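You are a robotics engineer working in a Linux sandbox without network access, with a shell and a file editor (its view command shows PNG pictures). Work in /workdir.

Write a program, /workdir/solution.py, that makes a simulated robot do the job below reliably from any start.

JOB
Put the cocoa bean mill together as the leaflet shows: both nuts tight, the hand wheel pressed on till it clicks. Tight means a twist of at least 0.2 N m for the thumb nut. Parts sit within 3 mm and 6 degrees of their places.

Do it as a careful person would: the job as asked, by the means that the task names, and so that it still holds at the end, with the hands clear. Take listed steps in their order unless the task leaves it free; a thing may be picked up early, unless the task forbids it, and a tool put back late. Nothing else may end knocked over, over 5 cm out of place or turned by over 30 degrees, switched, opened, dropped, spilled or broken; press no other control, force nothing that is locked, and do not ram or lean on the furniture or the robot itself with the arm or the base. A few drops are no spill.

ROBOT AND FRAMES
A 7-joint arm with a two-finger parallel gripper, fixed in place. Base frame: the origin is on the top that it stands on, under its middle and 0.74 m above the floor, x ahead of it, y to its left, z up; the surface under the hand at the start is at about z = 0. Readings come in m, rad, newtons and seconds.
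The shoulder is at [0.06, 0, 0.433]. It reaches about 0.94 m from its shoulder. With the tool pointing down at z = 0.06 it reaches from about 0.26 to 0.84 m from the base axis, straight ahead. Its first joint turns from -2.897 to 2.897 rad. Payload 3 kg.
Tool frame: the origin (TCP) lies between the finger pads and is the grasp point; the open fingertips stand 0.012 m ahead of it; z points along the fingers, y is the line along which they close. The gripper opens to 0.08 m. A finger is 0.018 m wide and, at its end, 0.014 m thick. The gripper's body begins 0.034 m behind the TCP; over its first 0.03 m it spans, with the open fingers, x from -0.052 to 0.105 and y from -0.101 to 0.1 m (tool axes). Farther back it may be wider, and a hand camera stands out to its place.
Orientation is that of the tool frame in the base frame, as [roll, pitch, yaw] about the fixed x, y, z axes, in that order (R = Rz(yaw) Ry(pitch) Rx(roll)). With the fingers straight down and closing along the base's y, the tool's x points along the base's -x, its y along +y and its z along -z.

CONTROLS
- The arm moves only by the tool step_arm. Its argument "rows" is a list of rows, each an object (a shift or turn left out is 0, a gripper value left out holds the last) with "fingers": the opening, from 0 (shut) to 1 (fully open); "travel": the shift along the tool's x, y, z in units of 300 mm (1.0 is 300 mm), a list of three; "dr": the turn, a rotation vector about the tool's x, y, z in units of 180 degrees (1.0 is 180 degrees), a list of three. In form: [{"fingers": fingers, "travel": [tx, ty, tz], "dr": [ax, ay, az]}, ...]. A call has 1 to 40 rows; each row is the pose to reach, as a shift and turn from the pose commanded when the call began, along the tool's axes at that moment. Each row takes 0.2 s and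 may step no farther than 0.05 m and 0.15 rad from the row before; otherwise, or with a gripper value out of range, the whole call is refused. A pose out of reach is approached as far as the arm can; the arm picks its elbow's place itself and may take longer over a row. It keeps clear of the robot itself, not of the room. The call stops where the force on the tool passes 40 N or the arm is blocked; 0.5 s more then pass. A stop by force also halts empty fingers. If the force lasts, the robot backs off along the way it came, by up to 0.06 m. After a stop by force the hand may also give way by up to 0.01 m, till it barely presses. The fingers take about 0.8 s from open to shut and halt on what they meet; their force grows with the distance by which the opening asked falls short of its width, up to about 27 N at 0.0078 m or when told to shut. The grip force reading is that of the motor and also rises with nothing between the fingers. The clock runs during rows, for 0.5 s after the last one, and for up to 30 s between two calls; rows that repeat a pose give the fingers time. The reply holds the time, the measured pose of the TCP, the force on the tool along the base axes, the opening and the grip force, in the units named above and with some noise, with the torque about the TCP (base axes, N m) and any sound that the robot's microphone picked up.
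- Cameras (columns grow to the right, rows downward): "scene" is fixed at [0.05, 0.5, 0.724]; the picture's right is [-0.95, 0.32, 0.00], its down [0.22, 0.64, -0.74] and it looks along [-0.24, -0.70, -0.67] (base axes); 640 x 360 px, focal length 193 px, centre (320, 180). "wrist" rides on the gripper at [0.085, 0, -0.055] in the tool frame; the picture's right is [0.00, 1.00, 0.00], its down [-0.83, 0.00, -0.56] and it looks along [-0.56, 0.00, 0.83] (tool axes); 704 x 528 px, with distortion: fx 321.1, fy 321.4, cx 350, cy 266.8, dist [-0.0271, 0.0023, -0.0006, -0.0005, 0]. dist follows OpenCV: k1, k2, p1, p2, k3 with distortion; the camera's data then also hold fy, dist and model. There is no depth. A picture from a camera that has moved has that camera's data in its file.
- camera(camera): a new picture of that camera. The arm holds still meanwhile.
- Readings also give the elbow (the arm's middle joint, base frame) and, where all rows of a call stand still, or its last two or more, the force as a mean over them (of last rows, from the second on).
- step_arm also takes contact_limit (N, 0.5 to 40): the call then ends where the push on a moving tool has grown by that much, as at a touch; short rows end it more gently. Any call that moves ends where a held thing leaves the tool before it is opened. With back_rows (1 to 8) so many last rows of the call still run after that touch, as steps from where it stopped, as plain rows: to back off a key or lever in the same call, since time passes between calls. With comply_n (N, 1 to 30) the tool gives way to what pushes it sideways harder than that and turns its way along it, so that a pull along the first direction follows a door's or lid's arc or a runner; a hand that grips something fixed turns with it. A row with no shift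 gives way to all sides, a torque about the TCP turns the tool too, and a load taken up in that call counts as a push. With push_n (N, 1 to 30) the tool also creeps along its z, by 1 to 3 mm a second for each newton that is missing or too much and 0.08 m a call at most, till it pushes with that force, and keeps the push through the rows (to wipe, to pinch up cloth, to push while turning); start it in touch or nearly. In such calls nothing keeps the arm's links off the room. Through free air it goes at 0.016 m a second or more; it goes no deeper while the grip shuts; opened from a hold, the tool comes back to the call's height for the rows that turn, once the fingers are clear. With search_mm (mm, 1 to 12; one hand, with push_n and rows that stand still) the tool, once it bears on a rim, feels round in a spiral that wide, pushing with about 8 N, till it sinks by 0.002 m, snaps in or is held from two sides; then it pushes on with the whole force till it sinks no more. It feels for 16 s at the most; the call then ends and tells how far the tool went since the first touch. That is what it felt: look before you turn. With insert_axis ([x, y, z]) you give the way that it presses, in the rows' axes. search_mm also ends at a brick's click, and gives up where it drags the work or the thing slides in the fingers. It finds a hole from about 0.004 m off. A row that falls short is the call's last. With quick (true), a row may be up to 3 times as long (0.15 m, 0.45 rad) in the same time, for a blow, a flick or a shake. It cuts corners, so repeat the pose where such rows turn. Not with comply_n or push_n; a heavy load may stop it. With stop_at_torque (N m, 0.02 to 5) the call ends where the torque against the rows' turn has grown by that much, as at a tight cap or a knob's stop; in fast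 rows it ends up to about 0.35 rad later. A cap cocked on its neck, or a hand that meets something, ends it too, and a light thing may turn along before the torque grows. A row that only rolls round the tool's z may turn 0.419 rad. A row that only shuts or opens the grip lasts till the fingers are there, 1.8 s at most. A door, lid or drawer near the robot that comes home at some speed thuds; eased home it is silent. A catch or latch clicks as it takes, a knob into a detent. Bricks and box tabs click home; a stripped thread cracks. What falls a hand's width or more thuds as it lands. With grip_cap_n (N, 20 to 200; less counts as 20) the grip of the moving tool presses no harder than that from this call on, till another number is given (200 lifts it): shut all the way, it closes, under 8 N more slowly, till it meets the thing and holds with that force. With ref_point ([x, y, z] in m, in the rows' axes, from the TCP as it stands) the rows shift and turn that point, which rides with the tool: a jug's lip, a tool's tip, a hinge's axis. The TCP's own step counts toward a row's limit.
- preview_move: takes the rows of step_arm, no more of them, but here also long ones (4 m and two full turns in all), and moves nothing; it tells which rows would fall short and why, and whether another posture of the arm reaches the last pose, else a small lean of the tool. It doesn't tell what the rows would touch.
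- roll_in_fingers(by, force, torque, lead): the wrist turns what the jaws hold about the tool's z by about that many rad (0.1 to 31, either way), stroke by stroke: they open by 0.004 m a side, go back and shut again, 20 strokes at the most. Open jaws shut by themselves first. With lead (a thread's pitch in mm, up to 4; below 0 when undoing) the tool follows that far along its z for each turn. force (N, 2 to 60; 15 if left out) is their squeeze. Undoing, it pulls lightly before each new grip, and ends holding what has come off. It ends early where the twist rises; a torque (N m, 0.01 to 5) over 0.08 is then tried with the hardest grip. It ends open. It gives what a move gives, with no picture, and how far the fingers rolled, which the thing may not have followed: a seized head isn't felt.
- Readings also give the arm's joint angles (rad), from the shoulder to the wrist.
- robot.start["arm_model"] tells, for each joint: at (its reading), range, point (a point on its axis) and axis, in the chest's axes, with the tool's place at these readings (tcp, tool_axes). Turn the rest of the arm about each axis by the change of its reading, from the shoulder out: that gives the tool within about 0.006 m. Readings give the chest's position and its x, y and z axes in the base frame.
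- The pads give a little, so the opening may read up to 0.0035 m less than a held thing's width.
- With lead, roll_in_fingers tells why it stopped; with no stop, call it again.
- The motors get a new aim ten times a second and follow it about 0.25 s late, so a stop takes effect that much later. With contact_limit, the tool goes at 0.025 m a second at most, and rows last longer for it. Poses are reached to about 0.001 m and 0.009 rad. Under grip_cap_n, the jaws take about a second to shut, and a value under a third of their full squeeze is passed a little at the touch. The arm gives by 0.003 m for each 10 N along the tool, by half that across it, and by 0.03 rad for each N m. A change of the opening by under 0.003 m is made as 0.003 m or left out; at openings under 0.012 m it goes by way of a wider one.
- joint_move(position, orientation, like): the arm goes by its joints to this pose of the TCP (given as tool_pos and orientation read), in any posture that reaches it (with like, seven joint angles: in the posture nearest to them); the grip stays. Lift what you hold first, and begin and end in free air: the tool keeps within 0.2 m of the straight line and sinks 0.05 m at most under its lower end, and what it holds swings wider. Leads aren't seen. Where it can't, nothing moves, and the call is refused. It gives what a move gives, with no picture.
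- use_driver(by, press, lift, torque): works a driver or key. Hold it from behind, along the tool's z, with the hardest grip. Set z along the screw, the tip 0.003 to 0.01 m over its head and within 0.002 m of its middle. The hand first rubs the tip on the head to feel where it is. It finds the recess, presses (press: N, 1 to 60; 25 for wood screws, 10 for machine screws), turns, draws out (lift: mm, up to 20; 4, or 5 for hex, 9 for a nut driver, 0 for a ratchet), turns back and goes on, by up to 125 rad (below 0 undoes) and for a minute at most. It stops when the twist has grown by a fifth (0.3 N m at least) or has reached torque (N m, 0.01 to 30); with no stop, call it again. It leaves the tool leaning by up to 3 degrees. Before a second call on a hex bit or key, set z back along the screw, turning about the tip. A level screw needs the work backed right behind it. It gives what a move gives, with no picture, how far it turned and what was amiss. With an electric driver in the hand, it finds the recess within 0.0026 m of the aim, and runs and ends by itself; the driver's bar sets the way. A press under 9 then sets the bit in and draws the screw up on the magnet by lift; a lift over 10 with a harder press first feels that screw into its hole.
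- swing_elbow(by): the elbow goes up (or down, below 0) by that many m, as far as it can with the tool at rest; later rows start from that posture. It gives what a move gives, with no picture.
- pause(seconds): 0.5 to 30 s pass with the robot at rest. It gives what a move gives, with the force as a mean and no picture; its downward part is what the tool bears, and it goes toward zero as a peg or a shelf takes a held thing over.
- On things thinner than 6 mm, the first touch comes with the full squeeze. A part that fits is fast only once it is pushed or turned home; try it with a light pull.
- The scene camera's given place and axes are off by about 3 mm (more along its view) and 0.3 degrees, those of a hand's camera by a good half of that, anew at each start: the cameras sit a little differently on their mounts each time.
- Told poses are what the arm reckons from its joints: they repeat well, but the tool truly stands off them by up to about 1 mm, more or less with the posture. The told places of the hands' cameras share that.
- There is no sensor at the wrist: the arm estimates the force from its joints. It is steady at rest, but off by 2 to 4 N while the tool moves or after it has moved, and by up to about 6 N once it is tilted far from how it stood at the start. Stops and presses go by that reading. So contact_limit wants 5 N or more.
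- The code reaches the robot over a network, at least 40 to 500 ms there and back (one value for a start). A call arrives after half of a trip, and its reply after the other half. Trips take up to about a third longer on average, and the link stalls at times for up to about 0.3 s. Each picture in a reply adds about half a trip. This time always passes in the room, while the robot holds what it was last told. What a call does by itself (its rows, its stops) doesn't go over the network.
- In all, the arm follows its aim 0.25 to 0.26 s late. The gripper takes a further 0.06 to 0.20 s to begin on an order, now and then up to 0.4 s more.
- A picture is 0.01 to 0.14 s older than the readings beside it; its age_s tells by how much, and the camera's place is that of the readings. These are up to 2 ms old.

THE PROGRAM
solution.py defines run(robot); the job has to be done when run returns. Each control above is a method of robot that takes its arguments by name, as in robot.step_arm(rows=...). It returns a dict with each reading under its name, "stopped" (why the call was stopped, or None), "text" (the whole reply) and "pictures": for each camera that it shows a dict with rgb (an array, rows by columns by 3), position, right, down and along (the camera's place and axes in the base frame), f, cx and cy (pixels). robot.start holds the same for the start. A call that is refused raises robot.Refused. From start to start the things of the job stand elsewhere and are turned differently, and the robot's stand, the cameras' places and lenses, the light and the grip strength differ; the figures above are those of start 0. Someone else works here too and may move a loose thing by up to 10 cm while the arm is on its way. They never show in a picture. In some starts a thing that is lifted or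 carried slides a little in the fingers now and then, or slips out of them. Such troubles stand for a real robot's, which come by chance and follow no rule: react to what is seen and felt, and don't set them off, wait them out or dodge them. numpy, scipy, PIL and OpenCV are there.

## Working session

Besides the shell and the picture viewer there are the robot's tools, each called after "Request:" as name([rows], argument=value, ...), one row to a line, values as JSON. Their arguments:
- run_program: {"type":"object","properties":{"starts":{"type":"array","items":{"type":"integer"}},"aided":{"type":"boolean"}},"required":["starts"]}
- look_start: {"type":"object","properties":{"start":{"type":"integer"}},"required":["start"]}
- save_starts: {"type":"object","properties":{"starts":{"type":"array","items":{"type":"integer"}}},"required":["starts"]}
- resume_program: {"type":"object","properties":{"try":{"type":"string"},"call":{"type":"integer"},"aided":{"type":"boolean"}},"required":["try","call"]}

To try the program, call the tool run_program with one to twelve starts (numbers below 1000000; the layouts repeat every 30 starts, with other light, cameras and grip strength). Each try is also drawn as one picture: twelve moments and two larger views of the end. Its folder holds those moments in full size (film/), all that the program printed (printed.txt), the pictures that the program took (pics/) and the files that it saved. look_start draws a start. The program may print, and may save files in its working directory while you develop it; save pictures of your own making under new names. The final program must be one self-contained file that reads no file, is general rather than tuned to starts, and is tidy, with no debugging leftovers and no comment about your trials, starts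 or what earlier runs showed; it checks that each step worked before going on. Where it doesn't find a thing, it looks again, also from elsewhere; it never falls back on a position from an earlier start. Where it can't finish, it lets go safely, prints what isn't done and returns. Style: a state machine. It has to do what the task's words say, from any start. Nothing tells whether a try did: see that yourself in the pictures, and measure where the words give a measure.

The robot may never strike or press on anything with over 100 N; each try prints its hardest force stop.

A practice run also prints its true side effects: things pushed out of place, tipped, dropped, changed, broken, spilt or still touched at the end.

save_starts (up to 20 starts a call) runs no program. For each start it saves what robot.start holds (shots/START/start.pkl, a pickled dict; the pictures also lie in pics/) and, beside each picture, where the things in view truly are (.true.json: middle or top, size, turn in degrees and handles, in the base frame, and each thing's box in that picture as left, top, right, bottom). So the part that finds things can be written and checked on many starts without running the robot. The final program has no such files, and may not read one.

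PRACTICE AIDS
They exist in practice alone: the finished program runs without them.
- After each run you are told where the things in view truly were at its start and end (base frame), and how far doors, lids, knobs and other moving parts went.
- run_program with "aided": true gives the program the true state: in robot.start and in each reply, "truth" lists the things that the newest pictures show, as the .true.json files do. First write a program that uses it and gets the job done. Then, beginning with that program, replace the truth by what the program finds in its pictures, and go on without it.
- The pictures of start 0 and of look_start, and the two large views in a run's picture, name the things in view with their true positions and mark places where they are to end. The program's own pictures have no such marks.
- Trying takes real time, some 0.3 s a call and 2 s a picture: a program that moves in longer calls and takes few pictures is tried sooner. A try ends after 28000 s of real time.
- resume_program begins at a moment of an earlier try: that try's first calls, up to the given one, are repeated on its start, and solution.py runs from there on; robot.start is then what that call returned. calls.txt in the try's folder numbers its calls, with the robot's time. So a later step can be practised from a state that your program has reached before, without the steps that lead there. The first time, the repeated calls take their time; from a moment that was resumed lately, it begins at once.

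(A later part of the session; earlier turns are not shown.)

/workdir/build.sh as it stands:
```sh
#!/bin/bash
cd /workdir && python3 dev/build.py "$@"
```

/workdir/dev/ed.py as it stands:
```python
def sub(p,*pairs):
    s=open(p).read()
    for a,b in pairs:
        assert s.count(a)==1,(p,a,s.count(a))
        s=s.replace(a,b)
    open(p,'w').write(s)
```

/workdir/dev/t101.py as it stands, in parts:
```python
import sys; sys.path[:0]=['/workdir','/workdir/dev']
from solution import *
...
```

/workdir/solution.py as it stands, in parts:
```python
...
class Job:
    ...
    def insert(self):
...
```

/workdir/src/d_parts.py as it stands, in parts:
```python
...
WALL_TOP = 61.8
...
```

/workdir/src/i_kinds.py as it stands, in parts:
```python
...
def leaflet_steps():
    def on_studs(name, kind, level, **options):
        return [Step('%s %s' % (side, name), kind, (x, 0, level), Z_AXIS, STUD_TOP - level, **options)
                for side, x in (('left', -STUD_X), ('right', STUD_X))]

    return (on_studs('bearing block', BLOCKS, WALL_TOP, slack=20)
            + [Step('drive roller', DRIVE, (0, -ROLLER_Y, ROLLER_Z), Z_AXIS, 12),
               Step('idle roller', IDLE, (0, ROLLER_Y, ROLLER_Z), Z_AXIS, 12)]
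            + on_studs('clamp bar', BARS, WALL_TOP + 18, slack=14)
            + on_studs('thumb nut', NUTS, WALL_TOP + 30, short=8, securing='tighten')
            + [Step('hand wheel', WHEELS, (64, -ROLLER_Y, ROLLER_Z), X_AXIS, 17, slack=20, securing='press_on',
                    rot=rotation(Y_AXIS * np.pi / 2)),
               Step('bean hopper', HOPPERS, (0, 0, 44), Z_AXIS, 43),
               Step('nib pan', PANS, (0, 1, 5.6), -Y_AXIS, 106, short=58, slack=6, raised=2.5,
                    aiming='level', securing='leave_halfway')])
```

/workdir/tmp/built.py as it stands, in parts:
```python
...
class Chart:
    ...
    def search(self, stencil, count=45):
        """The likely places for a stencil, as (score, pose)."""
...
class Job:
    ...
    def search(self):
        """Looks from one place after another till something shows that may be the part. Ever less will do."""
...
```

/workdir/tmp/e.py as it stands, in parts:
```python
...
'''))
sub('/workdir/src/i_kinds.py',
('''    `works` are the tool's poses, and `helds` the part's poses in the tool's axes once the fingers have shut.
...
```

```bash
cd /workdir && grep -B9 -A3 "the hand met something" runs/042_start173/log.txt | cut -c1-200; grep -B4 -A3 "passed its limit" runs/042_start177/log.txt | cut -c1-240; cat > dev/ends.py <<'E'
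import glob,re,sys
for f in sorted(sum([glob.glob('/workdir/runs/%s_*/log.txt'%r) for r in sys.argv[1:]],[])):
    L=open(f).read()
    T=re.findall(r'\[tighten\][^\n]*\n((?:   [^\n]*\n)*)',L)
    print(f.split('/')[-2],[' '.join(a+('T' if 'torque asked' in b else '') for a,b in re.findall(r"roll_in_fingers[^\n]*'torque': ([\d.]+)([^\n]*)",t)) for t in T],re.findall(r'heard[^|\n]*',L))
E
python3 dev/ends.py 042 | cut -c1-250
```

```text
[choose] bean hopper t=869 #338 real 1014 
   plan bean hopper at [ 238.1 -191.7    0. ] tilt 0 w67 o79 lean 10 cost 4.0 -> PARK [-145.4 -295.1   97.3] lean 10 cost 1.6
[approach] bean hopper t=869 #338 real 1021 
   #339 step_arm  -> [114.7 -19.2 175.2] F[-1.1 -1.2 -1.9] w78.8 
   #340 joint_move  -> [ 200.2 -187.9  222.4] F[-0.5 -1.9  0.3] w78.8 
   #341 pause  -> [ 199.8 -187.8  222.6] F[-0.6 -1.9  0.5] w78.8 
   p065 see_thing 0.80 n317 at [ 238.3 -192.1    0. ] moved [ 0.2 -0.4  0. ] rot [ 0.   0.  -0.1]
   p065 see_thing 0.91 n317 at [ 237.9 -192.1   -0.7] moved [-0.4  0.  -0.7] rot [0. 0. 0.]
   #343 step_arm {'contact_limit': 10} -> [ 201.1 -187.7  168.9] F[-0.7 -1.4  0. ] w78.8 stopped in row 13: the arm was blocked (arm near the robot's body)
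[back_off] bean hopper t=887 #343 real 1033 the hand met something
[mislay] bean hopper t=887 #343 real 1033 
   #344 step_arm  -> [ 201.  -187.5  222.2] F[-0.7  0.2 -0.5] w78.8 
[search] bean hopper t=888 #344 real 1034 
   #91 pause  -> [ 51.4   0.5 130.6] F[-0.2 -0.3  1.1] w15.6 
   p020 see_held 0.74 n254 at [ 0.1  0.1 18. ] moved [ 0.1 -0.  -0.1] rot [0. 0. 0.]
   p020 see_mill 0.63 n1855 at [-0.5  0.6 -0.2] moved [-0.2  0.3  0.2] rot [-0.   0.1  0.1]
[insert] right bearing block t=188 #92 real 229 
   #93 step_arm {'contact_limit': 10} -> [51.2  0.6 80.3] F[ 1.6 -1.3 -0.9] w16.0 stopped in row 23: the force on the tool passed its limit at 40 N (the readings are from after the stop) stops so far: 1, the hardest at 40 N
   depth left 0.8
[release] right bearing block t=195 #93 real 240 
   #94 step_arm  -> [51.2  0.5 80.2] F[ 1.  -2.1 -0.2] w20.7 
042_start168 ['0.5 0.5 0.5T', '0.5 0.5 0.5T'] ['heard: snap']
042_start169 ['0.5 0.5 0.5 0.45 0.4 0.35T', '0.5 0.5 0.5T'] ['heard: snap']
042_start170 ['0.5 0.5 0.5 0.45T', '0.5 0.5 0.5 0.45T'] ['heard: snap']
042_start171 ['0.5 0.5 0.5T'] []
042_start172 ['0.5 0.5 0.5T', '0.5 0.5 0.5 0.45T'] ['heard: snap']
042_start173 ['0.5 0.5 0.5T', '0.5 0.5 0.5 0.45T'] ['heard: snap']
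042_start174 ['0.5 0.5 0.5T', '0.5 0.5 0.5 0.45T'] ['heard: snap']
042_start175 ['0.5 0.5 0.5 0.45 0.4T', '0.5 0.5 0.5T'] ['heard: snap ']
042_start176 ['0.5 0.5 0.5T', '0.5 0.5 0.5T'] ['heard: snap']
042_start177 ['0.5 0.5 0.5T', '0.5 0.5 0.5T'] ['heard: snap']
042_start178 ['0.5 0.5 0.5 0.45T', '0.5 0.5 0.5T'] ['heard: snap']
042_start179 ['0.5 0.5 0.5T', '0.5 0.5 0.5T'] ['heard: snap']
```

```bash
cd /workdir && grep -h roll_in_fingers runs/042_start169/log.txt runs/042_start175/log.txt | sed "s/roll_in_fingers {'by': 31, 'force': 15, //; s/, 'lead': 1.25}//" | cut -c1-330 | head -15; grep -n -B4 -A2 "^NUT_TORQUES" src/d_parts.py
```

```text
   #275 'torque': 0.5 -> [-51.2   0.1 112.4] F[ 0.5  0.3 -1.1] w41.2 fingers rolled: 19.373 | strokes: 7
   #278 'torque': 0.5 -> [-50.7   0.8 109. ] F[-0.5  0.6 -1.2] w39.6 fingers rolled: 18.326 | strokes: 7
   #281 'torque': 0.5 -> [-50.5  -0.5 111.8] F[-0.5  0.9 -1.2] w41.0 fingers rolled: 7.348 | strokes: 5 | stopped: it turns too hard, or the strokes slip, at about 0.47 N m
   #284 'torque': 0.45 -> [-51.    0.  111.8] F[-1.1  0.  -1.4] w39.8 fingers rolled: 14.661 | strokes: 7 | stopped: it turns too hard, or the strokes slip, at about 0.38 N m
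   #287 'torque': 0.4 -> [-50.5  -0.6 112.1] F[ 0.   2.5 -0.4] w38.9 fingers rolled: 15.202 | strokes: 7
   #290 'torque': 0.35 -> [-50.7   0.6 112. ] F[ 0.3  0.5 -0.2] w39.1 fingers rolled: 0.017 | strokes: 2 | stopped: the twist at the wrist rose to the torque asked for
   #321 'torque': 0.5 -> [ 51.   -0.1 111.9] F[-0.6  1.   0.2] w38.5 fingers rolled: 19.024 | strokes: 7
   #324 'torque': 0.5 -> [ 51.4   0.1 107.9] F[ 0.2  1.6 -0.5] w41.2 fingers rolled: 18.326 | strokes: 7
   #327 'torque': 0.5 -> [ 51.3   0.2 112.2] F[-0.6  2.9 -1. ] w40.5 fingers rolled: 3.683 | strokes: 4 | stopped: the twist at the wrist rose to the torque asked for
   #282 'torque': 0.5 -> [-50.9   1.  111.5] F[ 0.1 -1.   0. ] w41.4 fingers rolled: 19.548 | strokes: 7
   #285 'torque': 0.5 -> [-51.1   0.9 107.7] F[-0.1  0.1  0.4] w38.5 fingers rolled: 18.326 | strokes: 7
   #288 'torque': 0.5 -> [-50.1   0.1 111.7] F[-0.1  0.1  0.6] w40.7 fingers rolled: 15.184 | strokes: 6
   #291 'torque': 0.45 -> [-51.4   2.1 113.9] F[-1.1 -0.1  1.2] w40.7 fingers rolled: 15.184 | strokes: 6
   #294 'torque': 0.4 -> [-51.1   1.1 113.3] F[0.5 0.5 0.8] w40.7 fingers rolled: 3.944 | strokes: 4 | stopped: the twist at the wrist rose to the torque asked for
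   #345 'torque': 0.5 -> [ 50.9  -0.  111.6] F[-0.2  0.   0.5] w41.4 fingers rolled: 19.199 | strokes: 7
8-THREAD_PITCH = 1.25 * MM
9-
10-# The twist (N m) asked in one bout of turning a nut after another. The arm only estimates it, so it is well over the
11-# 0.2 N m that count as tight; it comes down for a grip that is too weak to pass it on.
12:NUT_TORQUES = 0.5, 0.5, 0.5, 0.45, 0.4, 0.35, 0.35, 0.3, 0.3
13-
14-
```

```bash
cd /workdir && python3 - <<'E'
import glob,re,collections,numpy as np
D=collections.defaultdict(list)
for f in glob.glob('runs/04[02]_*/log.txt')+glob.glob('runs/035_*/log.txt'):
    for name,body in re.findall(r'\[insert\] (?:left |right )?([a-z ]+) t=[^\n]*\n((?:   [^\n]*\n)*)',open(f).read()):
        d=re.search(r'depth left ([-\d.]+)',body)
        if d: D[name].append((float(d.group(1)),'push_n' in body,'TOUCH' in body))
for k,v in D.items():
    v=np.array(v); print(k,len(v),'depth',np.percentile(v[:,0],[0,10,50,90,100]).round(1),'searched',int(v[:,1].sum()),'touch',int(v[:,2].sum()))
E
```

```text
bearing block 71 depth [0.  0.2 0.8 1.1 1.4] searched 7 touch 23
drive roller 34 depth [-0.3 -0.   0.4  0.7  1.1] searched 0 touch 6
idle roller 34 depth [-0.5 -0.2  0.2  0.7  1.2] searched 0 touch 3
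clamp bar 68 depth [-0.7 -0.3  0.1  0.6  2.5] searched 8 touch 16
thumb nut 67 depth [7.3 7.7 8.2 8.6 9. ] searched 3 touch 42
hand wheel 33 depth [-1.2 -0.7 -0.2  0.5 12.1] searched 0 touch 2
bean hopper 34 depth [-0.6 -0.6 -0.2  0.3 11.1] searched 1 touch 2
nib pan 34 depth [ 55.7  56.   56.6  57.2 101. ] searched 0 touch 1
```

```bash
cd /workdir && export OMP_NUM_THREADS=1 OPENBLAS_NUM_THREADS=1; python3 - <<'E'
import sys; sys.path.insert(0,'/workdir/dev')
from ed import sub
sub('src/i_kinds.py',("BLOCKS, WALL_TOP, slack=20)","BLOCKS, WALL_TOP, short=1, slack=19)"))
E
./build.sh final; wc -l solution.py; awk 'length>120' solution.py; python3 -m pyflakes solution.py 2>&1 | head; python3 - <<'E'
import ast,re
src=open('/workdir/solution.py').read(); T=ast.parse(src)
names=set()
for n in ast.walk(T):
    if isinstance(n,(ast.FunctionDef,ast.ClassDef)): names.add(n.name)
    elif isinstance(n,ast.Name) and isinstance(n.ctx,ast.Store): names.add(n.id)
    elif isinstance(n,ast.Attribute) and isinstance(n.ctx,ast.Store): names.add(n.attr)
print([n for n in names if len(re.findall(r'\b%s\b'%n,src))<2])
E
cat src/d_parts.py src/f_kin.py; (time python3 dev/plan1.py $(seq 0 29)) 2>&1 | tail -40 | cut -c1-200
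```

```text
2302 solution.py
python3.13: No module named pyflakes
[]
# --------------------------------------------------------------------------
# The mill, in mm. Its own axes: x toward the hand wheel, y to the back, z up
# --------------------------------------------------------------------------

STUD_X, STUD_TOP = 51.0, 110.0
WALL_TOP = 61.8
ROLLER_Y, ROLLER_Z = 18.3, 74.6
THREAD_PITCH = 1.25 * MM

# The twist (N m) asked in one bout of turning a nut after another. The arm only estimates it, so it is well over the
# 0.2 N m that count as tight; it comes down for a grip that is too weak to pass it on.
NUT_TORQUES = 0.5, 0.5, 0.5, 0.45, 0.4, 0.35, 0.35, 0.3, 0.3


def lying(points):
    """Lays a solid that was built along z along x."""
    return points[:, [2, 0, 1]]


def rounded(half_x, half_y, radius, z):
    a = np.radians([0, 30, 60, 90])
    arc = np.c_[half_x - radius + radius * np.cos(a), half_y - radius + radius * np.sin(a), np.full(4, z)]
    return np.vstack([arc, (arc * (-1, 1, 1))[::-1], arc * (-1, -1, 1), (arc * (1, -1, 1))[::-1]])


FRAME = Shape({
    GREEN: [box(-81.8, 81.8, -56, 56, 0, 5.6), box(-43.2, 43.2, 49.8, 52, 5.6, 40)]
    + mirrored([box(43.2, 58.8, -51.7, 51.7, 5.6, WALL_TOP)]
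               + mirrored([box(43.2, 58.8, 33.8, 41, WALL_TOP, 85.8)], 1), 0)
    + mirrored([box(-43.2, 43.2, 36.1, 40.4, 40, 50), box(-43.2, 43.2, 46.9, 52, 40, 50),
                box(-43.2, 43.2, 36.1, 52, 40, 44)], 1),
    STEEL: mirrored([np.vstack([rod(3.9, WALL_TOP, STUD_TOP - 1.5, STUD_X, 0, 16), ring(3, STUD_TOP, STUD_X, 0, 16)])]
                    + mirrored([rod(5.8, 5.6, 10.8, 71.2, 44.1, 12)], 1), 0)})
BLOCK = Shape({
    BRASS: [box(-8, 8, -33, 33, 0, 7.8), box(-8, 8, -12, 12, 7.8, 18)]
    + mirrored([np.vstack([box(-8, 8, 24.4, 33, 7.8, 15), box(-8, 8, 26.1, 33, 15, 18)[1::2]])], 1)},
    [oblong(4.4, 4.4, 18), oblong(4.4, 4.4, 0)])
BAR = Shape({STEEL: [box(-8, 8, -33, 33, 0, 12)]}, [ring(4.75, 12, sides=20), ring(4.75, 0, sides=20)])
NUT = Shape({BLACK: [rod(13.3, 4, 15), rod(7, 0, 4, sides=20)]}, [ring(4.1, 15, sides=20), ring(4.1, 0, sides=20)])
ROLLER_STEEL = [lying(solid) for solid in [rod(17.8, -24.8, 24.8), rod(5, -60, 60, sides=20)]
                + mirrored([rod(8, 39.5, 41, sides=20)], 2)]
IDLE_ROLLER = Shape({STEEL: ROLLER_STEEL}, rough=1)
DRIVE_ROLLER = Shape({STEEL: ROLLER_STEEL,
                      BRASS: [lying(np.vstack([rod(4, 60, 76.6, sides=20), ring(2.8, 78, sides=20)]))]}, rough=1)
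WHEEL = Shape({RED: [np.vstack([rod(28.75, 15.8, 27, sides=48), ring(26.8, 29, sides=48)]), rod(12, 0, 15.8)]},
              [ring(4.1, 0, sides=20)])
HOPPER = Shape({
    STEEL: mirrored([box(-41.7, 41.7, 42.3, 45, 0, 55.3)], 1)
    + [box(-33.8, 33.8, -45, 45, 52, 55.3), np.vstack([oblong(25, 12.3, 55.3), oblong(34, 51.3, 100.5)])],
    BLACK: [box(-32.4, 32.4, -5.8, 5.8, 99, 107.2)]},
    [oblong(31, 48, 100.5), oblong(21.7, 9.7, 52)])
PAN = Shape({STEEL: [np.vstack([rounded(41.2, 47.8, 3.7, 0), rounded(41.2, 47.8, 3.7, 29.8)])],
             BLACK: [box(-8.6, 8.6, -69.5, -47, 8, 26.3)]}, [rounded(38.8, 45.4, 2.7, 29.8)])
# The hopper and the pan as the hollow things that they are.
HOPPER_WALLS = Boxes.around(
    mirrored([box(-41.7, 41.7, 42.3, 45, 0, 55.3), box(-34, 34, 44, 51.3, 92, 100.5), box(-33, 33, 34, 44, 80, 94)], 1)
    + mirrored([box(30.5, 33.5, -45, 45, 80, 100.5)], 0)
    + [box(-34, 34, -45, 45, 52, 55.3), box(-30, 30, -34, 34, 55.3, 80), box(-32.4, 32.4, -5.8, 5.8, 99, 107.2)])
PAN_WALLS = Boxes.around(
    mirrored([box(38.8, 41.2, -47.8, 47.8, 0, 29.8)], 0) + mirrored([box(-41.2, 41.2, 45.4, 47.8, 0, 29.8)], 1)
    + [box(-41.2, 41.2, -47.8, 47.8, 0, 2.4), box(-8.6, 8.6, -69.5, -47, 8, 26.3)])
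REST = Shape({
    STEEL: [box(-61.8, 61.8, -50, 50, 0, 6)]
    + mirrored([box(46, 58, -27, 27, 6, 30), box(46, 58, -50, 50, 6, 22)]
               + mirrored([box(46, 58, 39, 50, 6, 30)], 1), 0)})
LEAFLET = Shape({STEEL: [np.vstack([oblong(210, 96.5, 0), box(-210, 210, 37, 39, 264, 265)])]})


# --------------------------------------------------------------------------
# The arm's kinematics (all functions take many postures at once)
# --------------------------------------------------------------------------

class Kinematics:
    """The arm's chain, worked back to the posture in which all joints read zero."""

    JOINT_MARGIN = 0.05
    LEAST_ELBOW = 0.53
    MOST_ELBOW = 2.98
    HAND_LENGTH, WRIST_REACH = 0.207, 0.807

    def __init__(self, start):
        model = start['arm_model']
        points = np.array(model['point']) + start['chest position']
        axes = unit(model['axis'])
        tool = transform(np.add(model['tcp'], start['chest position']), np.array(model['tool_axes']).T)
        for i in reversed(range(7)):
            undo = shift(*points[i]) @ turn(axes[i], -model['at'][i]) @ shift(*-points[i])
            tool = undo @ tool
            points[i + 1:], axes[i + 1:] = apply(undo, points[i + 1:]), axes[i + 1:] @ undo[:3, :3].T
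        u, _, vt = np.linalg.svd(tool[:3, :3])
        self.tool = transform(tool[:3, 3], u @ vt)
        self.points, self.axes, self.shoulder = points, axes, points[0]
        self.skew = np.array([np.cross(np.eye(3), a) for a in axes])
        self.low, self.high = np.array(model['range']).T + np.array([[1], [-1]]) * self.JOINT_MARGIN
        self.low[3], self.high[3] = self.LEAST_ELBOW, self.MOST_ELBOW

    def links(self, q):
        """How each of the seven links has moved from the zero posture: (n, 7, 4, 4)."""
        q = np.atleast_2d(q)[:, :, None, None]
        rot = np.eye(3) + np.sin(q) * self.skew + (1 - np.cos(q)) * (self.skew @ self.skew)
        moves = np.zeros(rot.shape[:2] + (4, 4))
        moves[..., :3, :3], moves[..., 3, 3] = rot, 1
        moves[..., :3, 3] = self.points - np.einsum('njab,jb->nja', rot, self.points)
        for i in range(1, 7):
            moves[:, i] = moves[:, i - 1] @ moves[:, i]
        return moves

    def forward(self, q):
        return self.links(q)[:, 6] @ self.tool

    def awkwardness(self, q):
        """Least with the elbow up, the forearm unrolled and all joints far from their ends."""
        room = np.minimum(q - self.low, self.high - q)
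        return 0.6 * q[..., 2] ** 2 + 0.08 * q[..., 4] ** 2 + np.sum(np.maximum(0, 1 - room / 0.35) ** 2, -1)

    def solve(self, goals, seeds, rounds=40, relax=True):
        """Damped least squares from the seeds; gives the postures and which of them reach their goals."""
        q = np.array(seeds, float)
        for n in range(rounds + 1):
            links = self.links(q)
            tool = links[:, 6] @ self.tool
            off = Rotation.from_matrix(goals[:, :3, :3] @ tool[:, :3, :3].transpose(0, 2, 1)).as_rotvec()
            error = np.c_[goals[:, :3, 3] - tool[:, :3, 3], 0.25 * off]
            if n == rounds:
                return q, np.linalg.norm(error, axis=1) < 0.3 * MM
            axes = np.einsum('njab,jb->nja', links[..., :3, :3], self.axes)
            points = np.einsum('njab,jb->nja', links[..., :3, :3], self.points) + links[..., :3, 3]
            jac = np.concatenate([np.cross(axes, tool[:, None, :3, 3] - points), 0.25 * axes], 2)
            wish = np.zeros_like(q)
            if relax and n < rounds - 8:
                wish = np.maximum(0, 1 - (q - self.low) / 0.35) - np.maximum(0, 1 - (self.high - q) / 0.35)
                wish = 0.15 * wish - q * (0, 0, 0.15, 0, 0.02, 0, 0)
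            for _ in range(2):
                rest = error - np.einsum('njk,nj->nk', jac, wish)
                gram = jac.transpose(0, 2, 1) @ jac + np.eye(6) * (1e-5 + 0.02 * np.sum(error ** 2, 1))[:, None, None]
                step = wish + (jac @ np.linalg.solve(gram, rest[..., None]))[..., 0]
                pinned = ((q <= self.low) & (step < 0)) | ((q >= self.high) & (step > 0))
                if not pinned.any():
                    break
                jac, wish = jac * ~pinned[..., None], wish * ~pinned
            step /= np.maximum(1, np.abs(step).max(1, keepdims=True) / 0.4)
            q = np.clip(q + step, self.low, self.high)

    def wrists(self, goals):
        """From the shoulder to the wrist, for poses of the tool."""
        return goals[:, :3, 3] - self.HAND_LENGTH * goals[:, :3, 2] - self.shoulder

    def may_reach(self, goals):
        return np.linalg.norm(self.wrists(goals), axis=1) < self.WRIST_REACH

    def postures(self, goals):
        """Several postures for each goal: (n, k, 7), and which of them reach it."""
        goals = np.asarray(goals)
        wrist = self.wrists(goals)
        seeds = np.tile([0, 0.3, 0, 2.0, 0, 0.8, 0], (len(goals), 6, 1))
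        seeds[..., 0] = np.arctan2(wrist[:, 1], wrist[:, 0])[:, None]
        far = np.clip((np.linalg.norm(wrist, axis=1) - 0.55) / 0.2, 0, 1)[:, None]
        seeds[..., 1], seeds[..., 3] = 0.3 + 1.1 * far, 2.0 - 1.1 * far
        seeds[..., 4] = 0, 0, 1.3, 1.3, -1.3, -1.3
        seeds[..., 6] = -2.4, 0.8, -2.9, 0.0, -1.6, 1.3
        q, reached = self.solve(np.repeat(goals, 6, 0), seeds.reshape(-1, 7))
        reached &= np.abs(q[:, 2]) < 1.3
        return q.reshape(-1, 6, 7), reached.reshape(-1, 6)


0 11s block*2.3(w66 l0>0 t0) bar*2.1(w66 l0>0 t0) pan*1.3(w17 l5>5 t0)
1 10s block*3.3(w66 l15>0 t0) pan*1.1(w2 l0>0 t0)
2 9s bar*5.0(w66 l20>0 t0) pan*1.0(w2 l0>0 t0)
3 9s block*3.0(w16 l0>5 t0) pan*1.5(w2 l0>0 t0)
4 69s block*2.2(w66 l0>0 t0) block*2.7(w16 l0>5 t0) Rnut<wheel*2.0(w58 l10>5 t0) nut*5.1(w27 l35>0 t0)
5 18s bar*2.0(w66 l0>0 t0) nut*3.1(w27 l15>0 t0) nut*5.1(w27 l50>25 t0) wheel<hopper*0.1(w12 l0>0 t0)
6 6s bar*2.0(w66 l0>0 t0) nut*2.9(w27 l10>0 t0)
7 10s bar*2.0(w66 l0>0 t0) nut*1.3(w27 l0>0 t0) pan*1.2(w2 l0>0 t0)
8 11s hopper*2.6(w67 l15>15 t0) pan*1.5(w2 l5>5 t0)
9 5s block*2.8(w16 l0>5 t0) bar*2.4(w66 l0>0 t0)
10 15s bar*3.3(w16 l0>10 t0) nut*5.5(w27 l40>10 t0) wheel<hopper*1.3(w12 l15>15 t0)
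11 14s bar*4.6(w16 l30>20 t0) wheel*3.0(w58 l25>15 t0) hopper*3.6(w12 l40>40 t0)
12 5s bar*3.3(w16 l0>10 t0)
13 10s nut*3.5(w27 l20>0 t0)
14 7s block*5.3(w16 l20>15 t0) pan*1.5(w2 l0>0 t0)
15 7s block*4.7(w66 l25>0 t0) bar*2.4(w66 l5>0 t0) nut*6.0(w27 l50>30 t0)
16 6s block*1.9(w66 l0>0 t0) nut*2.8(w27 l15>0 t0)
17 3s nut*3.5(w27 l20>0 t0)
18 5s pan*1.1(w2 l0>0 t0)
19 12s block*2.2(w66 l0>0 t0) block*2.6(w66 l5>0 t0) bar*2.3(w66 l0>0 t0)
20 9s bar*3.5(w66 l15>0 t0) pan*2.7(w2 l5>5 t0)
21 7s block*2.4(w16 l0>5 t0) block*2.5(w66 l0>0 t0)
22 12s block*4.0(w16 l5>10 t0) hopper*2.5(w67 l10>10 t0) pan*1.3(w2 l0>0 t0)
23 9s block*7.6(w66 l40>15 t0) hopper*4.1(w67 l10>10 t0)
24 7s block*3.3(w66 l5>0 t0) pan*1.5(w2 l0>0 t0)
25 7s block*4.0(w16 l0>5 t0) bar*2.4(w66 l5>0 t0) nut*3.0(w27 l5>0 t0)
26 7s block*1.9(w66 l0>0 t0) bar*2.0(w66 l0>0 t0) pan*2.9(w2 l20>15 t0)
27 6s block*5.2(w16 l25>15 t0)
28 14s block*2.0(w66 l0>0 t0) bar*5.0(w16 l25>10 t0) nut*2.6(w27 l5>0 t0) hopper*2.0(w67 l5>5 t0) pan*1.2(w2 l0>0 t0)
29 7s hopper*3.2(w67 l20>20 t0)

real	5m27.943s
user	5m10.519s
sys	0m16.198s
```

```bash
cd /workdir && wc -l solution.py && head -40 solution.py && python3 -c "import ast;ast.parse(open('solution.py').read());print('ok')" && cp solution.py old/final_v2.py
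```

```text
2302 solution.py
"""Puts the cocoa bean mill together in the leaflet's order.

The hand's camera finds the frame, the leaflet and the loose parts by matching models of their shapes. For each step
the program picks a grasp that the arm can reach both on the table and at the mill, measures the part in the fingers
against the frame, feels it into its seat, and looks whether it sits there. A part that has moved or fallen is looked
for, set upright if need be, and taken again. The state machine is the class Job, at the end of the file.
"""

import contextlib
import copy
import functools
import itertools

import cv2
import numpy as np
from scipy.ndimage import maximum_filter1d
from scipy.spatial import ConvexHull
from scipy.spatial.transform import Rotation

MM = 0.001
X_AXIS, Y_AXIS, Z_AXIS = np.eye(3)


# --------------------------------------------------------------------------
# Rigid transforms
# --------------------------------------------------------------------------

def unit(v):
    v = np.asarray(v, float)
    return v / (np.linalg.norm(v, axis=-1, keepdims=True) + 1e-12)


def rotation(rotvec):
    return cv2.Rodrigues(np.asarray(rotvec, float))[0]


def rotvec_of(matrix):
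    return Rotation.from_matrix(matrix[:3, :3]).as_rotvec()


ok
```

Request:
run_program(starts=[180,181,182,183,184,185,186,187,188,189,190,191])

```text
start 180: the program ran to its end; ended at 991 s after 418 calls; force stops 0; side effects: none; picture: runs/044_start180/film.png
truly, at the start (base frame, m): brass bearing block middle [0.352, -0.122, 0.009], turned -173.0 degrees; clamp bar middle [0.54, 0.017, 0.006], turned 151.0 degrees; brass bearing block middle [0.271, -0.062, 0.009], turned 96.0 degrees; clamp bar middle [0.491, -0.257, 0.006], turned -115.0 degrees; drive roller middle [0.275, 0.079, 0.027], turned -113.0 degrees; idle roller middle [0.292, 0.144, 0.027], turned -113.0 degrees; bean hopper middle [0.728, -0.461, 0.054], turned 165.0 degrees; nib pan middle [0.76, -0.24, 0.015], turned 35.0 degrees; thumb nut middle [0.639, -0.114, 0.008], turned 38.0 degrees; thumb nut middle [0.566, -0.035, 0.008], turned -17.0 degrees; hand wheel middle [0.638, -0.284, 0.015], turned 40.0 degrees; leaflet middle [0.631, 0.169, 0.133], turned -40.0 degrees; roller rest middle [0.279, 0.112, 0.015], turned -23.0 degrees
truly, at the end (base frame, m): brass bearing block middle [0.53, -0.151, 0.071], turned -45.0 degrees; clamp bar middle [0.457, -0.079, 0.086], turned -45.0 degrees; brass bearing block middle [0.458, -0.078, 0.071], turned 135.0 degrees; clamp bar middle [0.529, -0.15, 0.086], turned -45.0 degrees; drive roller middle [0.486, -0.134, 0.074], turned 45.0 degrees; idle roller middle [0.507, -0.101, 0.074], turned 45.0 degrees; bean hopper middle [0.494, -0.115, 0.098], turned -45.0 degrees; nib pan middle [0.487, -0.122, 0.021], turned -45.0 degrees; thumb nut middle [0.457, -0.078, 0.099], turned 18.0 degrees; thumb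 nut middle [0.53, -0.151, 0.099], turned 87.0 degrees; hand wheel middle [0.535, -0.183, 0.074], turned -135.0 degrees; leaflet middle [0.631, 0.169, 0.133], turned -40.0 degrees; roller rest middle [0.279, 0.112, 0.015], turned -23.0 degrees
The mill is put together.

start 181: the program ran to its end; ended at 956 s after 397 calls; force stops 0; side effects: none; picture: runs/044_start181/film.png
truly, at the start (base frame, m): brass bearing block middle [0.574, 0.059, 0.009], turned -38.0 degrees; clamp bar middle [0.487, -0.03, 0.006], turned 63.0 degrees; brass bearing block middle [0.376, 0.316, 0.009], turned -49.0 degrees; clamp bar middle [0.284, 0.318, 0.006], turned -144.0 degrees; drive roller middle [0.309, -0.045, 0.027], turned -24.0 degrees; idle roller middle [0.245, -0.026, 0.027], turned -24.0 degrees; bean hopper middle [0.812, 0.42, 0.054], turned 32.0 degrees; nib pan middle [0.476, 0.428, 0.015], turned -52.0 degrees; thumb nut middle [0.351, 0.143, 0.008], turned 47.0 degrees; thumb nut middle [0.597, 0.246, 0.008], turned -32.0 degrees; hand wheel middle [0.554, 0.169, 0.015], turned -14.0 degrees; leaflet middle [0.243, 0.51, 0.133], turned 41.0 degrees
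truly, at the end (base frame, m): brass bearing block middle [0.432, 0.245, 0.071], turned -135.0 degrees; clamp bar middle [0.432, 0.245, 0.086], turned 45.0 degrees; brass bearing block middle [0.504, 0.318, 0.071], turned -135.0 degrees; clamp bar middle [0.504, 0.317, 0.086], turned 45.0 degrees; drive roller middle [0.487, 0.274, 0.074], turned -45.0 degrees; idle roller middle [0.455, 0.294, 0.074], turned 135.0 degrees; bean hopper middle [0.469, 0.282, 0.098], turned -135.0 degrees; nib pan middle [0.475, 0.275, 0.021], turned 45.0 degrees; thumb nut middle [0.504, 0.318, 0.099], turned -19.0 degrees; thumb nut middle [0.432, 0.246, 0.099], turned 134.0 degrees; hand wheel middle [0.536, 0.323, 0.074], turned 135.0 degrees; leaflet middle [0.243, 0.51, 0.133], turned 41.0 degrees
The mill is put together.

start 182: the program ran to its end; ended at 1383 s after 584 calls; force stops 0; side effects: none; picture: runs/044_start182/film.png
truly, at the start (base frame, m): brass bearing block middle [0.468, 0.097, 0.009], turned 88.0 degrees; clamp bar middle [0.527, 0.039, 0.006], turned -72.0 degrees; brass bearing block middle [0.292, -0.106, 0.009], turned 93.0 degrees; clamp bar middle [0.187, 0.172, 0.006], turned -12.0 degrees; drive roller middle [0.262, 0.055, 0.027], turned -54.0 degrees; idle roller middle [0.216, 0.103, 0.027], turned -54.0 degrees; bean hopper middle [0.715, 0.477, 0.054], turned 74.0 degrees; nib pan middle [0.555, 0.322, 0.015], turned -101.0 degrees; thumb nut middle [0.671, 0.206, 0.008], turned 141.0 degrees; thumb nut middle [0.478, 0.418, 0.008], turned -85.0 degrees; hand wheel middle [0.525, 0.172, 0.015], turned 12.0 degrees; leaflet middle [0.185, 0.44, 0.133], turned 45.0 degrees; roller rest middle [0.236, 0.075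, 0.015], turned 36.0 degrees
truly, at the end (base frame, m): brass bearing block middle [0.361, 0.175, 0.071], turned 45.0 degrees; clamp bar middle [0.361, 0.174, 0.086], turned 45.0 degrees; brass bearing block middle [0.434, 0.247, 0.071], turned 45.0 degrees; clamp bar middle [0.433, 0.247, 0.086], turned -135.0 degrees; drive roller middle [0.417, 0.203, 0.074], turned -45.0 degrees; idle roller middle [0.384, 0.223, 0.074], turned 135.0 degrees; bean hopper middle [0.398, 0.211, 0.098], turned -135.0 degrees; nib pan middle [0.404, 0.204, 0.021], turned 45.0 degrees; thumb nut middle [0.433, 0.247, 0.099], turned 145.0 degrees; thumb nut middle [0.361, 0.175, 0.099], turned -93.0 degrees; hand wheel middle [0.466, 0.253, 0.074], turned -45.0 degrees; roller rest middle [0.236, 0.076, 0.015], turned 36.0 degrees; leaflet middle [0.185, 0.44, 0.133], turned 45.0 degrees
The mill is put together.

start 183: the program ran to its end; ended at 1076 s after 432 calls; force stops 0; side effects: none; picture: runs/044_start183/film.png
truly, at the start (base frame, m): brass bearing block middle [0.51, 0.41, 0.009], turned -79.0 degrees; clamp bar middle [0.256, 0.415, 0.006], turned 35.0 degrees; brass bearing block middle [0.475, 0.064, 0.009], turned -8.0 degrees; clamp bar middle [0.259, 0.025, 0.006], turned 129.0 degrees; drive roller middle [0.245, 0.256, 0.027], turned -97.0 degrees; idle roller middle [0.243, 0.323, 0.027], turned -97.0 degrees; bean hopper middle [0.841, 0.388, 0.054], turned -150.0 degrees; nib pan middle [0.387, 0.403, 0.015], turned 98.0 degrees; thumb nut middle [0.682, 0.357, 0.008], turned 85.0 degrees; thumb nut middle [0.53, 0.125, 0.008], turned 18.0 degrees; hand wheel middle [0.643, 0.241, 0.015], turned 138.0 degrees; roller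 rest middle [0.239, 0.289, 0.015], turned -7.0 degrees; leaflet middle [0.5, 0.583, 0.133], turned -3.0 degrees
truly, at the end (base frame, m): clamp bar middle [0.429, 0.268, 0.086], turned 0.0 degrees; brass bearing block middle [0.429, 0.268, 0.071], turned -180.0 degrees; clamp bar middle [0.532, 0.268, 0.086], turned 0.0 degrees; drive roller middle [0.489, 0.249, 0.074], turned -90.0 degrees; idle roller middle [0.48, 0.287, 0.074], turned -90.0 degrees; bean hopper middle [0.48, 0.267, 0.098], turned 0.0 degrees; nib pan middle [0.48, 0.258, 0.021], turned 0.0 degrees; thumb nut middle [0.531, 0.268, 0.099], turned 60.0 degrees; thumb nut middle [0.429, 0.268, 0.099], turned 41.0 degrees; hand wheel middle [0.558, 0.249, 0.074], turned -90.0 degrees; roller rest middle [0.24, 0.289, 0.015], turned -7.0 degrees; leaflet middle [0.5, 0.583, 0.133], turned -3.0 degrees
The mill is put together.

start 184: the program ran to its end; ended at 1116 s after 444 calls; force stops 0; side effects: none; picture: runs/044_start184/film.png
truly, at the start (base frame, m): brass bearing block middle [0.437, 0.226, 0.009], turned 156.0 degrees; clamp bar middle [0.104, 0.552, 0.006], turned -28.0 degrees; brass bearing block middle [0.259, 0.515, 0.009], turned 65.0 degrees; clamp bar middle [0.34, 0.545, 0.006], turned 60.0 degrees; drive roller middle [0.256, 0.706, 0.027], turned 172.0 degrees; idle roller middle [0.323, 0.706, 0.027], turned 172.0 degrees; bean hopper middle [0.313, -0.052, 0.054], turned 66.0 degrees; nib pan middle [0.397, 0.103, 0.015], turned -59.0 degrees; thumb nut middle [0.427, 0.389, 0.008], turned -75.0 degrees; thumb nut middle [0.16, 0.214, 0.008], turned -30.0 degrees; hand wheel middle [0.238, 0.236, 0.015], turned -121.0 degrees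; roller rest middle [0.289, 0.71, 0.015], turned -98.0 degrees
truly, at the end (base frame, m): clamp bar middle [0.268, 0.421, 0.086], turned -90.0 degrees; brass bearing block middle [0.268, 0.421, 0.071], turned -90.0 degrees; clamp bar middle [0.268, 0.318, 0.086], turned 90.0 degrees; drive roller middle [0.249, 0.362, 0.074], turned -180.0 degrees; idle roller middle [0.286, 0.37, 0.074], turned 180.0 degrees; bean hopper middle [0.268, 0.371, 0.098], turned 90.0 degrees; nib pan middle [0.258, 0.37, 0.021], turned -90.0 degrees; thumb nut middle [0.268, 0.421, 0.099], turned -80.0 degrees; thumb nut middle [0.268, 0.319, 0.099], turned -45.0 degrees; hand wheel middle [0.249, 0.292, 0.074], turned -180.0 degrees; roller rest middle [0.289, 0.711, 0.015], turned -98.0 degrees; leaflet middle [0.594, 0.39, 0.133], turned -91.0 degrees
The mill is put together.

start 185: the program ran to its end; ended at 1118 s after 458 calls; force stops 0; side effects: none; picture: runs/044_start185/film.png
truly, at the start (base frame, m): brass bearing block middle [0.135, 0.672, 0.009], turned 39.0 degrees; clamp bar middle [0.153, 0.437, 0.006], turned -169.0 degrees; brass bearing block middle [0.356, 0.602, 0.009], turned -7.0 degrees; clamp bar middle [0.225, 0.64, 0.006], turned -76.0 degrees; drive roller middle [0.234, 0.747, 0.027], turned -165.0 degrees; idle roller middle [0.295, 0.772, 0.027], turned -165.0 degrees; bean hopper middle [0.351, 0.367, 0.054], turned -62.0 degrees; nib pan middle [0.042, 0.391, 0.015], turned -158.0 degrees; thumb nut middle [0.19, 0.224, 0.008], turned 156.0 degrees; hand wheel middle [0.349, 0.11, 0.015], turned 95.0 degrees
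truly, at the end (base frame, m): clamp bar middle [0.268, 0.419, 0.086], turned 90.0 degrees; brass bearing block middle [0.268, 0.521, 0.071], turned 90.0 degrees; clamp bar middle [0.269, 0.521, 0.086], turned -90.0 degrees; drive roller middle [0.249, 0.462, 0.074], turned -180.0 degrees; idle roller middle [0.287, 0.47, 0.074], turned -180.0 degrees; bean hopper middle [0.269, 0.47, 0.098], turned -90.0 degrees; nib pan middle [0.258, 0.47, 0.021], turned -90.0 degrees; thumb nut middle [0.268, 0.521, 0.099], turned 87.0 degrees; thumb nut middle [0.268, 0.419, 0.099], turned 121.0 degrees; hand wheel middle [0.25, 0.392, 0.074], turned -180.0 degrees; roller rest middle [0.262, 0.764, 0.015], turned -75.0 degrees; leaflet middle [0.582, 0.575, 0.133], turned -91.0 degrees
The mill is put together.

start 186: the program ran to its end; ended at 1099 s after 392 calls; force stops 0; side effects: none; picture: runs/044_start186/film.png
truly, at the start (base frame, m): brass bearing block middle [0.353, 0.167, 0.009], turned -73.0 degrees; clamp bar middle [0.256, 0.301, 0.006], turned 34.0 degrees; brass bearing block middle [0.402, 0.095, 0.009], turned 46.0 degrees; clamp bar middle [0.319, 0.259, 0.006], turned -12.0 degrees; drive roller middle [0.134, 0.278, 0.027], turned -112.0 degrees; idle roller middle [0.151, 0.343, 0.027], turned -112.0 degrees; bean hopper middle [0.745, 0.367, 0.054], turned 31.0 degrees; nib pan middle [0.609, 0.095, 0.015], turned 27.0 degrees; thumb nut middle [0.367, 0.411, 0.008], turned -166.0 degrees; thumb nut middle [0.4, 0.34, 0.008], turned 78.0 degrees; hand wheel middle [0.63, 0.24, 0.015], turned -16.0 degrees; leaflet middle [0.468, 0.559, 0.133], turned 0.0 degrees; roller rest middle [0.138, 0.311, 0.015], turned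 -22.0 degrees
truly, at the end (base frame, m): clamp bar middle [0.429, 0.268, 0.086], turned 0.0 degrees; brass bearing block middle [0.429, 0.268, 0.071], turned 180.0 degrees; clamp bar middle [0.531, 0.268, 0.086], turned 180.0 degrees; drive roller middle [0.488, 0.249, 0.074], turned 90.0 degrees; idle roller middle [0.48, 0.287, 0.074], turned -90.0 degrees; bean hopper middle [0.48, 0.268, 0.098], turned 0.0 degrees; nib pan middle [0.48, 0.258, 0.021], turned 0.0 degrees; thumb nut middle [0.429, 0.268, 0.099], turned 176.0 degrees; thumb nut middle [0.531, 0.268, 0.099], turned 43.0 degrees; hand wheel middle [0.558, 0.249, 0.074], turned -90.0 degrees; roller rest middle [0.138, 0.311, 0.015], turned -22.0 degrees; leaflet middle [0.468, 0.559, 0.133], turned 0.0 degrees
The mill is put together.

start 187: the program ran to its end; ended at 1196 s after 469 calls; force stops 0; side effects: none; picture: runs/044_start187/film.png
truly, at the start (base frame, m): brass bearing block middle [0.358, 0.124, 0.009], turned 166.0 degrees; clamp bar middle [0.368, 0.443, 0.006], turned -74.0 degrees; brass bearing block middle [0.345, 0.212, 0.009], turned 87.0 degrees; clamp bar middle [0.348, 0.352, 0.006], turned 25.0 degrees; drive roller middle [0.201, 0.251, 0.027], turned -124.0 degrees; idle roller middle [0.23, 0.311, 0.027], turned -124.0 degrees; bean hopper middle [0.697, 0.172, 0.054], turned -73.0 degrees; nib pan middle [0.572, 0.398, 0.015], turned 17.0 degrees; thumb nut middle [0.445, 0.129, 0.008], turned 115.0 degrees; thumb nut middle [0.589, 0.178, 0.008], turned 15.0 degrees; hand wheel middle [0.736, 0.305, 0.015], turned 152.0 degrees
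truly, at the end (base frame, m): clamp bar middle [0.532, 0.268, 0.086], turned 0.0 degrees; brass bearing block middle [0.429, 0.268, 0.071], turned -180.0 degrees; clamp bar middle [0.43, 0.268, 0.086], turned 0.0 degrees; drive roller middle [0.489, 0.249, 0.074], turned 90.0 degrees; idle roller middle [0.48, 0.287, 0.074], turned -90.0 degrees; bean hopper middle [0.48, 0.268, 0.098], turned 0.0 degrees; nib pan middle [0.48, 0.258, 0.021], turned 0.0 degrees; thumb nut middle [0.429, 0.268, 0.099], turned 120.0 degrees; thumb nut middle [0.531, 0.268, 0.099], turned 38.0 degrees; hand wheel middle [0.559, 0.249, 0.074], turned 90.0 degrees; roller rest middle [0.212, 0.283, 0.015], turned -34.0 degrees; leaflet middle [0.507, 0.609, 0.133], turned -5.0 degrees
The mill is put together.

start 188: the program ran to its end; ended at 1089 s after 390 calls; force stops 0; side effects: none; picture: runs/044_start188/film.png
truly, at the start (base frame, m): brass bearing block middle [0.317, 0.178, 0.009], turned 14.0 degrees; clamp bar middle [0.497, 0.415, 0.006], turned -153.0 degrees; brass bearing block middle [0.243, 0.292, 0.009], turned -77.0 degrees; clamp bar middle [0.29, 0.382, 0.006], turned 120.0 degrees; drive roller middle [0.059, 0.296, 0.027], turned -121.0 degrees; idle roller middle [0.085, 0.357, 0.027], turned -121.0 degrees; bean hopper middle [0.897, 0.235, 0.054], turned 98.0 degrees; nib pan middle [0.761, 0.442, 0.015], turned 71.0 degrees; thumb nut middle [0.707, 0.33, 0.008], turned -70.0 degrees; thumb nut middle [0.271, 0.144, 0.008], turned 86.0 degrees; hand wheel middle [0.414, 0.147, 0.015], turned 17.0 degrees; leaflet middle [0.45, 0.581, 0.133], turned -3.0 degrees
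truly, at the end (base frame, m): clamp bar middle [0.378, 0.268, 0.086], turned 180.0 degrees; brass bearing block middle [0.378, 0.268, 0.071], turned 180.0 degrees; clamp bar middle [0.481, 0.268, 0.086], turned 0.0 degrees; drive roller middle [0.438, 0.25, 0.074], turned 90.0 degrees; idle roller middle [0.429, 0.287, 0.074], turned -90.0 degrees; bean hopper middle [0.429, 0.269, 0.098], turned 180.0 degrees; nib pan middle [0.429, 0.258, 0.021], turned 0.0 degrees; thumb nut middle [0.379, 0.268, 0.099], turned -81.0 degrees; thumb nut middle [0.481, 0.268, 0.099], turned 131.0 degrees; hand wheel middle [0.507, 0.25, 0.074], turned -90.0 degrees; roller rest middle [0.068, 0.328, 0.015], turned -31.0 degrees; leaflet middle [0.45, 0.581, 0.133], turned -3.0 degrees
The mill is put together.

start 189: the program ran to its end; ended at 1250 s after 435 calls; force stops 0; side effects: none; picture: runs/044_start189/film.png
truly, at the start (base frame, m): brass bearing block middle [0.378, 0.238, 0.009], turned 169.0 degrees; clamp bar middle [0.584, 0.198, 0.006], turned -55.0 degrees; brass bearing block middle [0.526, 0.269, 0.009], turned -155.0 degrees; clamp bar middle [0.55, 0.04, 0.006], turned -45.0 degrees; drive roller middle [0.62, 0.495, 0.027], turned 105.0 degrees; idle roller middle [0.645, 0.434, 0.027], turned 105.0 degrees; bean hopper middle [0.281, -0.227, 0.054], turned 25.0 degrees; nib pan middle [0.393, -0.092, 0.015], turned 132.0 degrees; thumb nut middle [0.624, 0.151, 0.008], turned -106.0 degrees; thumb nut middle [0.369, 0.021, 0.008], turned -94.0 degrees; hand wheel middle [0.336, 0.313, 0.015], turned -32.0 degrees; leaflet middle [0.72, 0.009, 0.133], turned -130.0 degrees
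truly, at the end (base frame, m): brass bearing block middle [0.415, 0.107, 0.071], turned -135.0 degrees; clamp bar middle [0.487, 0.18, 0.086], turned 45.0 degrees; brass bearing block middle [0.487, 0.179, 0.071], turned 45.0 degrees; clamp bar middle [0.415, 0.107, 0.086], turned -135.0 degrees; drive roller middle [0.432, 0.151, 0.074], turned 135.0 degrees; idle roller middle [0.465, 0.13, 0.074], turned 135.0 degrees; bean hopper middle [0.451, 0.144, 0.098], turned 45.0 degrees; nib pan middle [0.444, 0.15, 0.021], turned -135.0 degrees; thumb nut middle [0.487, 0.179, 0.099], turned -134.0 degrees; thumb nut middle [0.415, 0.107, 0.099], turned -94.0 degrees; hand wheel middle [0.383, 0.101, 0.074], turned -45.0 degrees; roller rest middle [0.637, 0.466, 0.015], turned -165.0 degrees; leaflet middle [0.72, 0.009, 0.133], turned -130.0 degrees
The mill is put together.

start 190: the program ran to its end; ended at 1239 s after 491 calls; force stops 0; side effects: none; picture: runs/044_start190/film.png
truly, at the start (base frame, m): brass bearing block middle [0.337, 0.21, 0.009], turned 167.0 degrees; clamp bar middle [0.374, 0.114, 0.006], turned -57.0 degrees; brass bearing block middle [0.489, -0.112, 0.009], turned 91.0 degrees; clamp bar middle [0.468, 0.121, 0.006], turned -23.0 degrees; drive roller middle [0.637, 0.204, 0.027], turned 139.0 degrees; idle roller middle [0.692, 0.168, 0.027], turned 139.0 degrees; bean hopper middle [0.316, -0.167, 0.054], turned 127.0 degrees; nib pan middle [0.116, -0.345, 0.015], turned -75.0 degrees; hand wheel middle [0.286, 0.115, 0.015], turned 127.0 degrees; leaflet middle [0.602, -0.229, 0.133], turned -131.0 degrees
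truly, at the end (base frame, m): brass bearing block middle [0.417, 0.037, 0.071], turned 45.0 degrees; clamp bar middle [0.345, -0.034, 0.086], turned 45.0 degrees; brass bearing block middle [0.345, -0.035, 0.071], turned 45.0 degrees; clamp bar middle [0.417, 0.038, 0.086], turned 45.0 degrees; drive roller middle [0.362, 0.009, 0.074], turned 135.0 degrees; idle roller middle [0.395, -0.011, 0.074], turned -45.0 degrees; bean hopper middle [0.381, 0.002, 0.098], turned 45.0 degrees; nib pan middle [0.373, 0.009, 0.021], turned -135.0 degrees; thumb nut middle [0.416, 0.037, 0.099], turned -147.0 degrees; thumb nut middle [0.344, -0.035, 0.099], turned -153.0 degrees; hand wheel middle [0.313, -0.04, 0.074], turned -45.0 degrees; roller rest middle [0.667, 0.19, 0.015], turned -131.0 degrees; leaflet middle [0.602, -0.229, 0.133], turned -131.0 degrees
The mill is put together.

start 191: the program ran to its end; ended at 1110 s after 424 calls; force stops 1, the hardest at 40 N; side effects: none; picture: runs/044_start191/film.png
truly, at the start (base frame, m): brass bearing block middle [0.671, 0.262, 0.009], turned 129.0 degrees; clamp bar middle [0.152, 0.228, 0.006], turned -5.0 degrees; brass bearing block middle [0.271, 0.249, 0.009], turned -130.0 degrees; clamp bar middle [0.345, 0.327, 0.006], turned -61.0 degrees; drive roller middle [0.283, -0.003, 0.027], turned -72.0 degrees; idle roller middle [0.254, 0.057, 0.027], turned -72.0 degrees; bean hopper middle [0.824, 0.423, 0.054], turned -108.0 degrees; nib pan middle [0.599, 0.477, 0.015], turned -84.0 degrees; thumb nut middle [0.45, 0.074, 0.008], turned 4.0 degrees; hand wheel middle [0.534, 0.358, 0.015], turned 108.0 degrees; roller rest middle [0.265, 0.025, 0.015], turned 18.0 degrees
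truly, at the end (base frame, m): brass bearing block middle [0.432, 0.245, 0.071], turned 45.0 degrees; clamp bar middle [0.505, 0.318, 0.086], turned -137.0 degrees; brass bearing block middle [0.505, 0.317, 0.071], turned -136.0 degrees; clamp bar middle [0.432, 0.245, 0.086], turned 45.0 degrees; drive roller middle [0.487, 0.274, 0.074], turned -45.0 degrees; idle roller middle [0.455, 0.294, 0.074], turned 135.0 degrees; bean hopper middle [0.469, 0.281, 0.098], turned 45.0 degrees; nib pan middle [0.475, 0.274, 0.021], turned 45.0 degrees; thumb nut middle [0.432, 0.245, 0.099], turned -6.0 degrees; thumb nut middle [0.504, 0.317, 0.099], turned -102.0 degrees; hand wheel middle [0.536, 0.323, 0.074], turned -45.0 degrees; leaflet middle [0.246, 0.526, 0.133], turned 47.0 degrees; roller rest middle [0.265, 0.025, 0.015], turned 18.0 degrees
The mill is put together.
```

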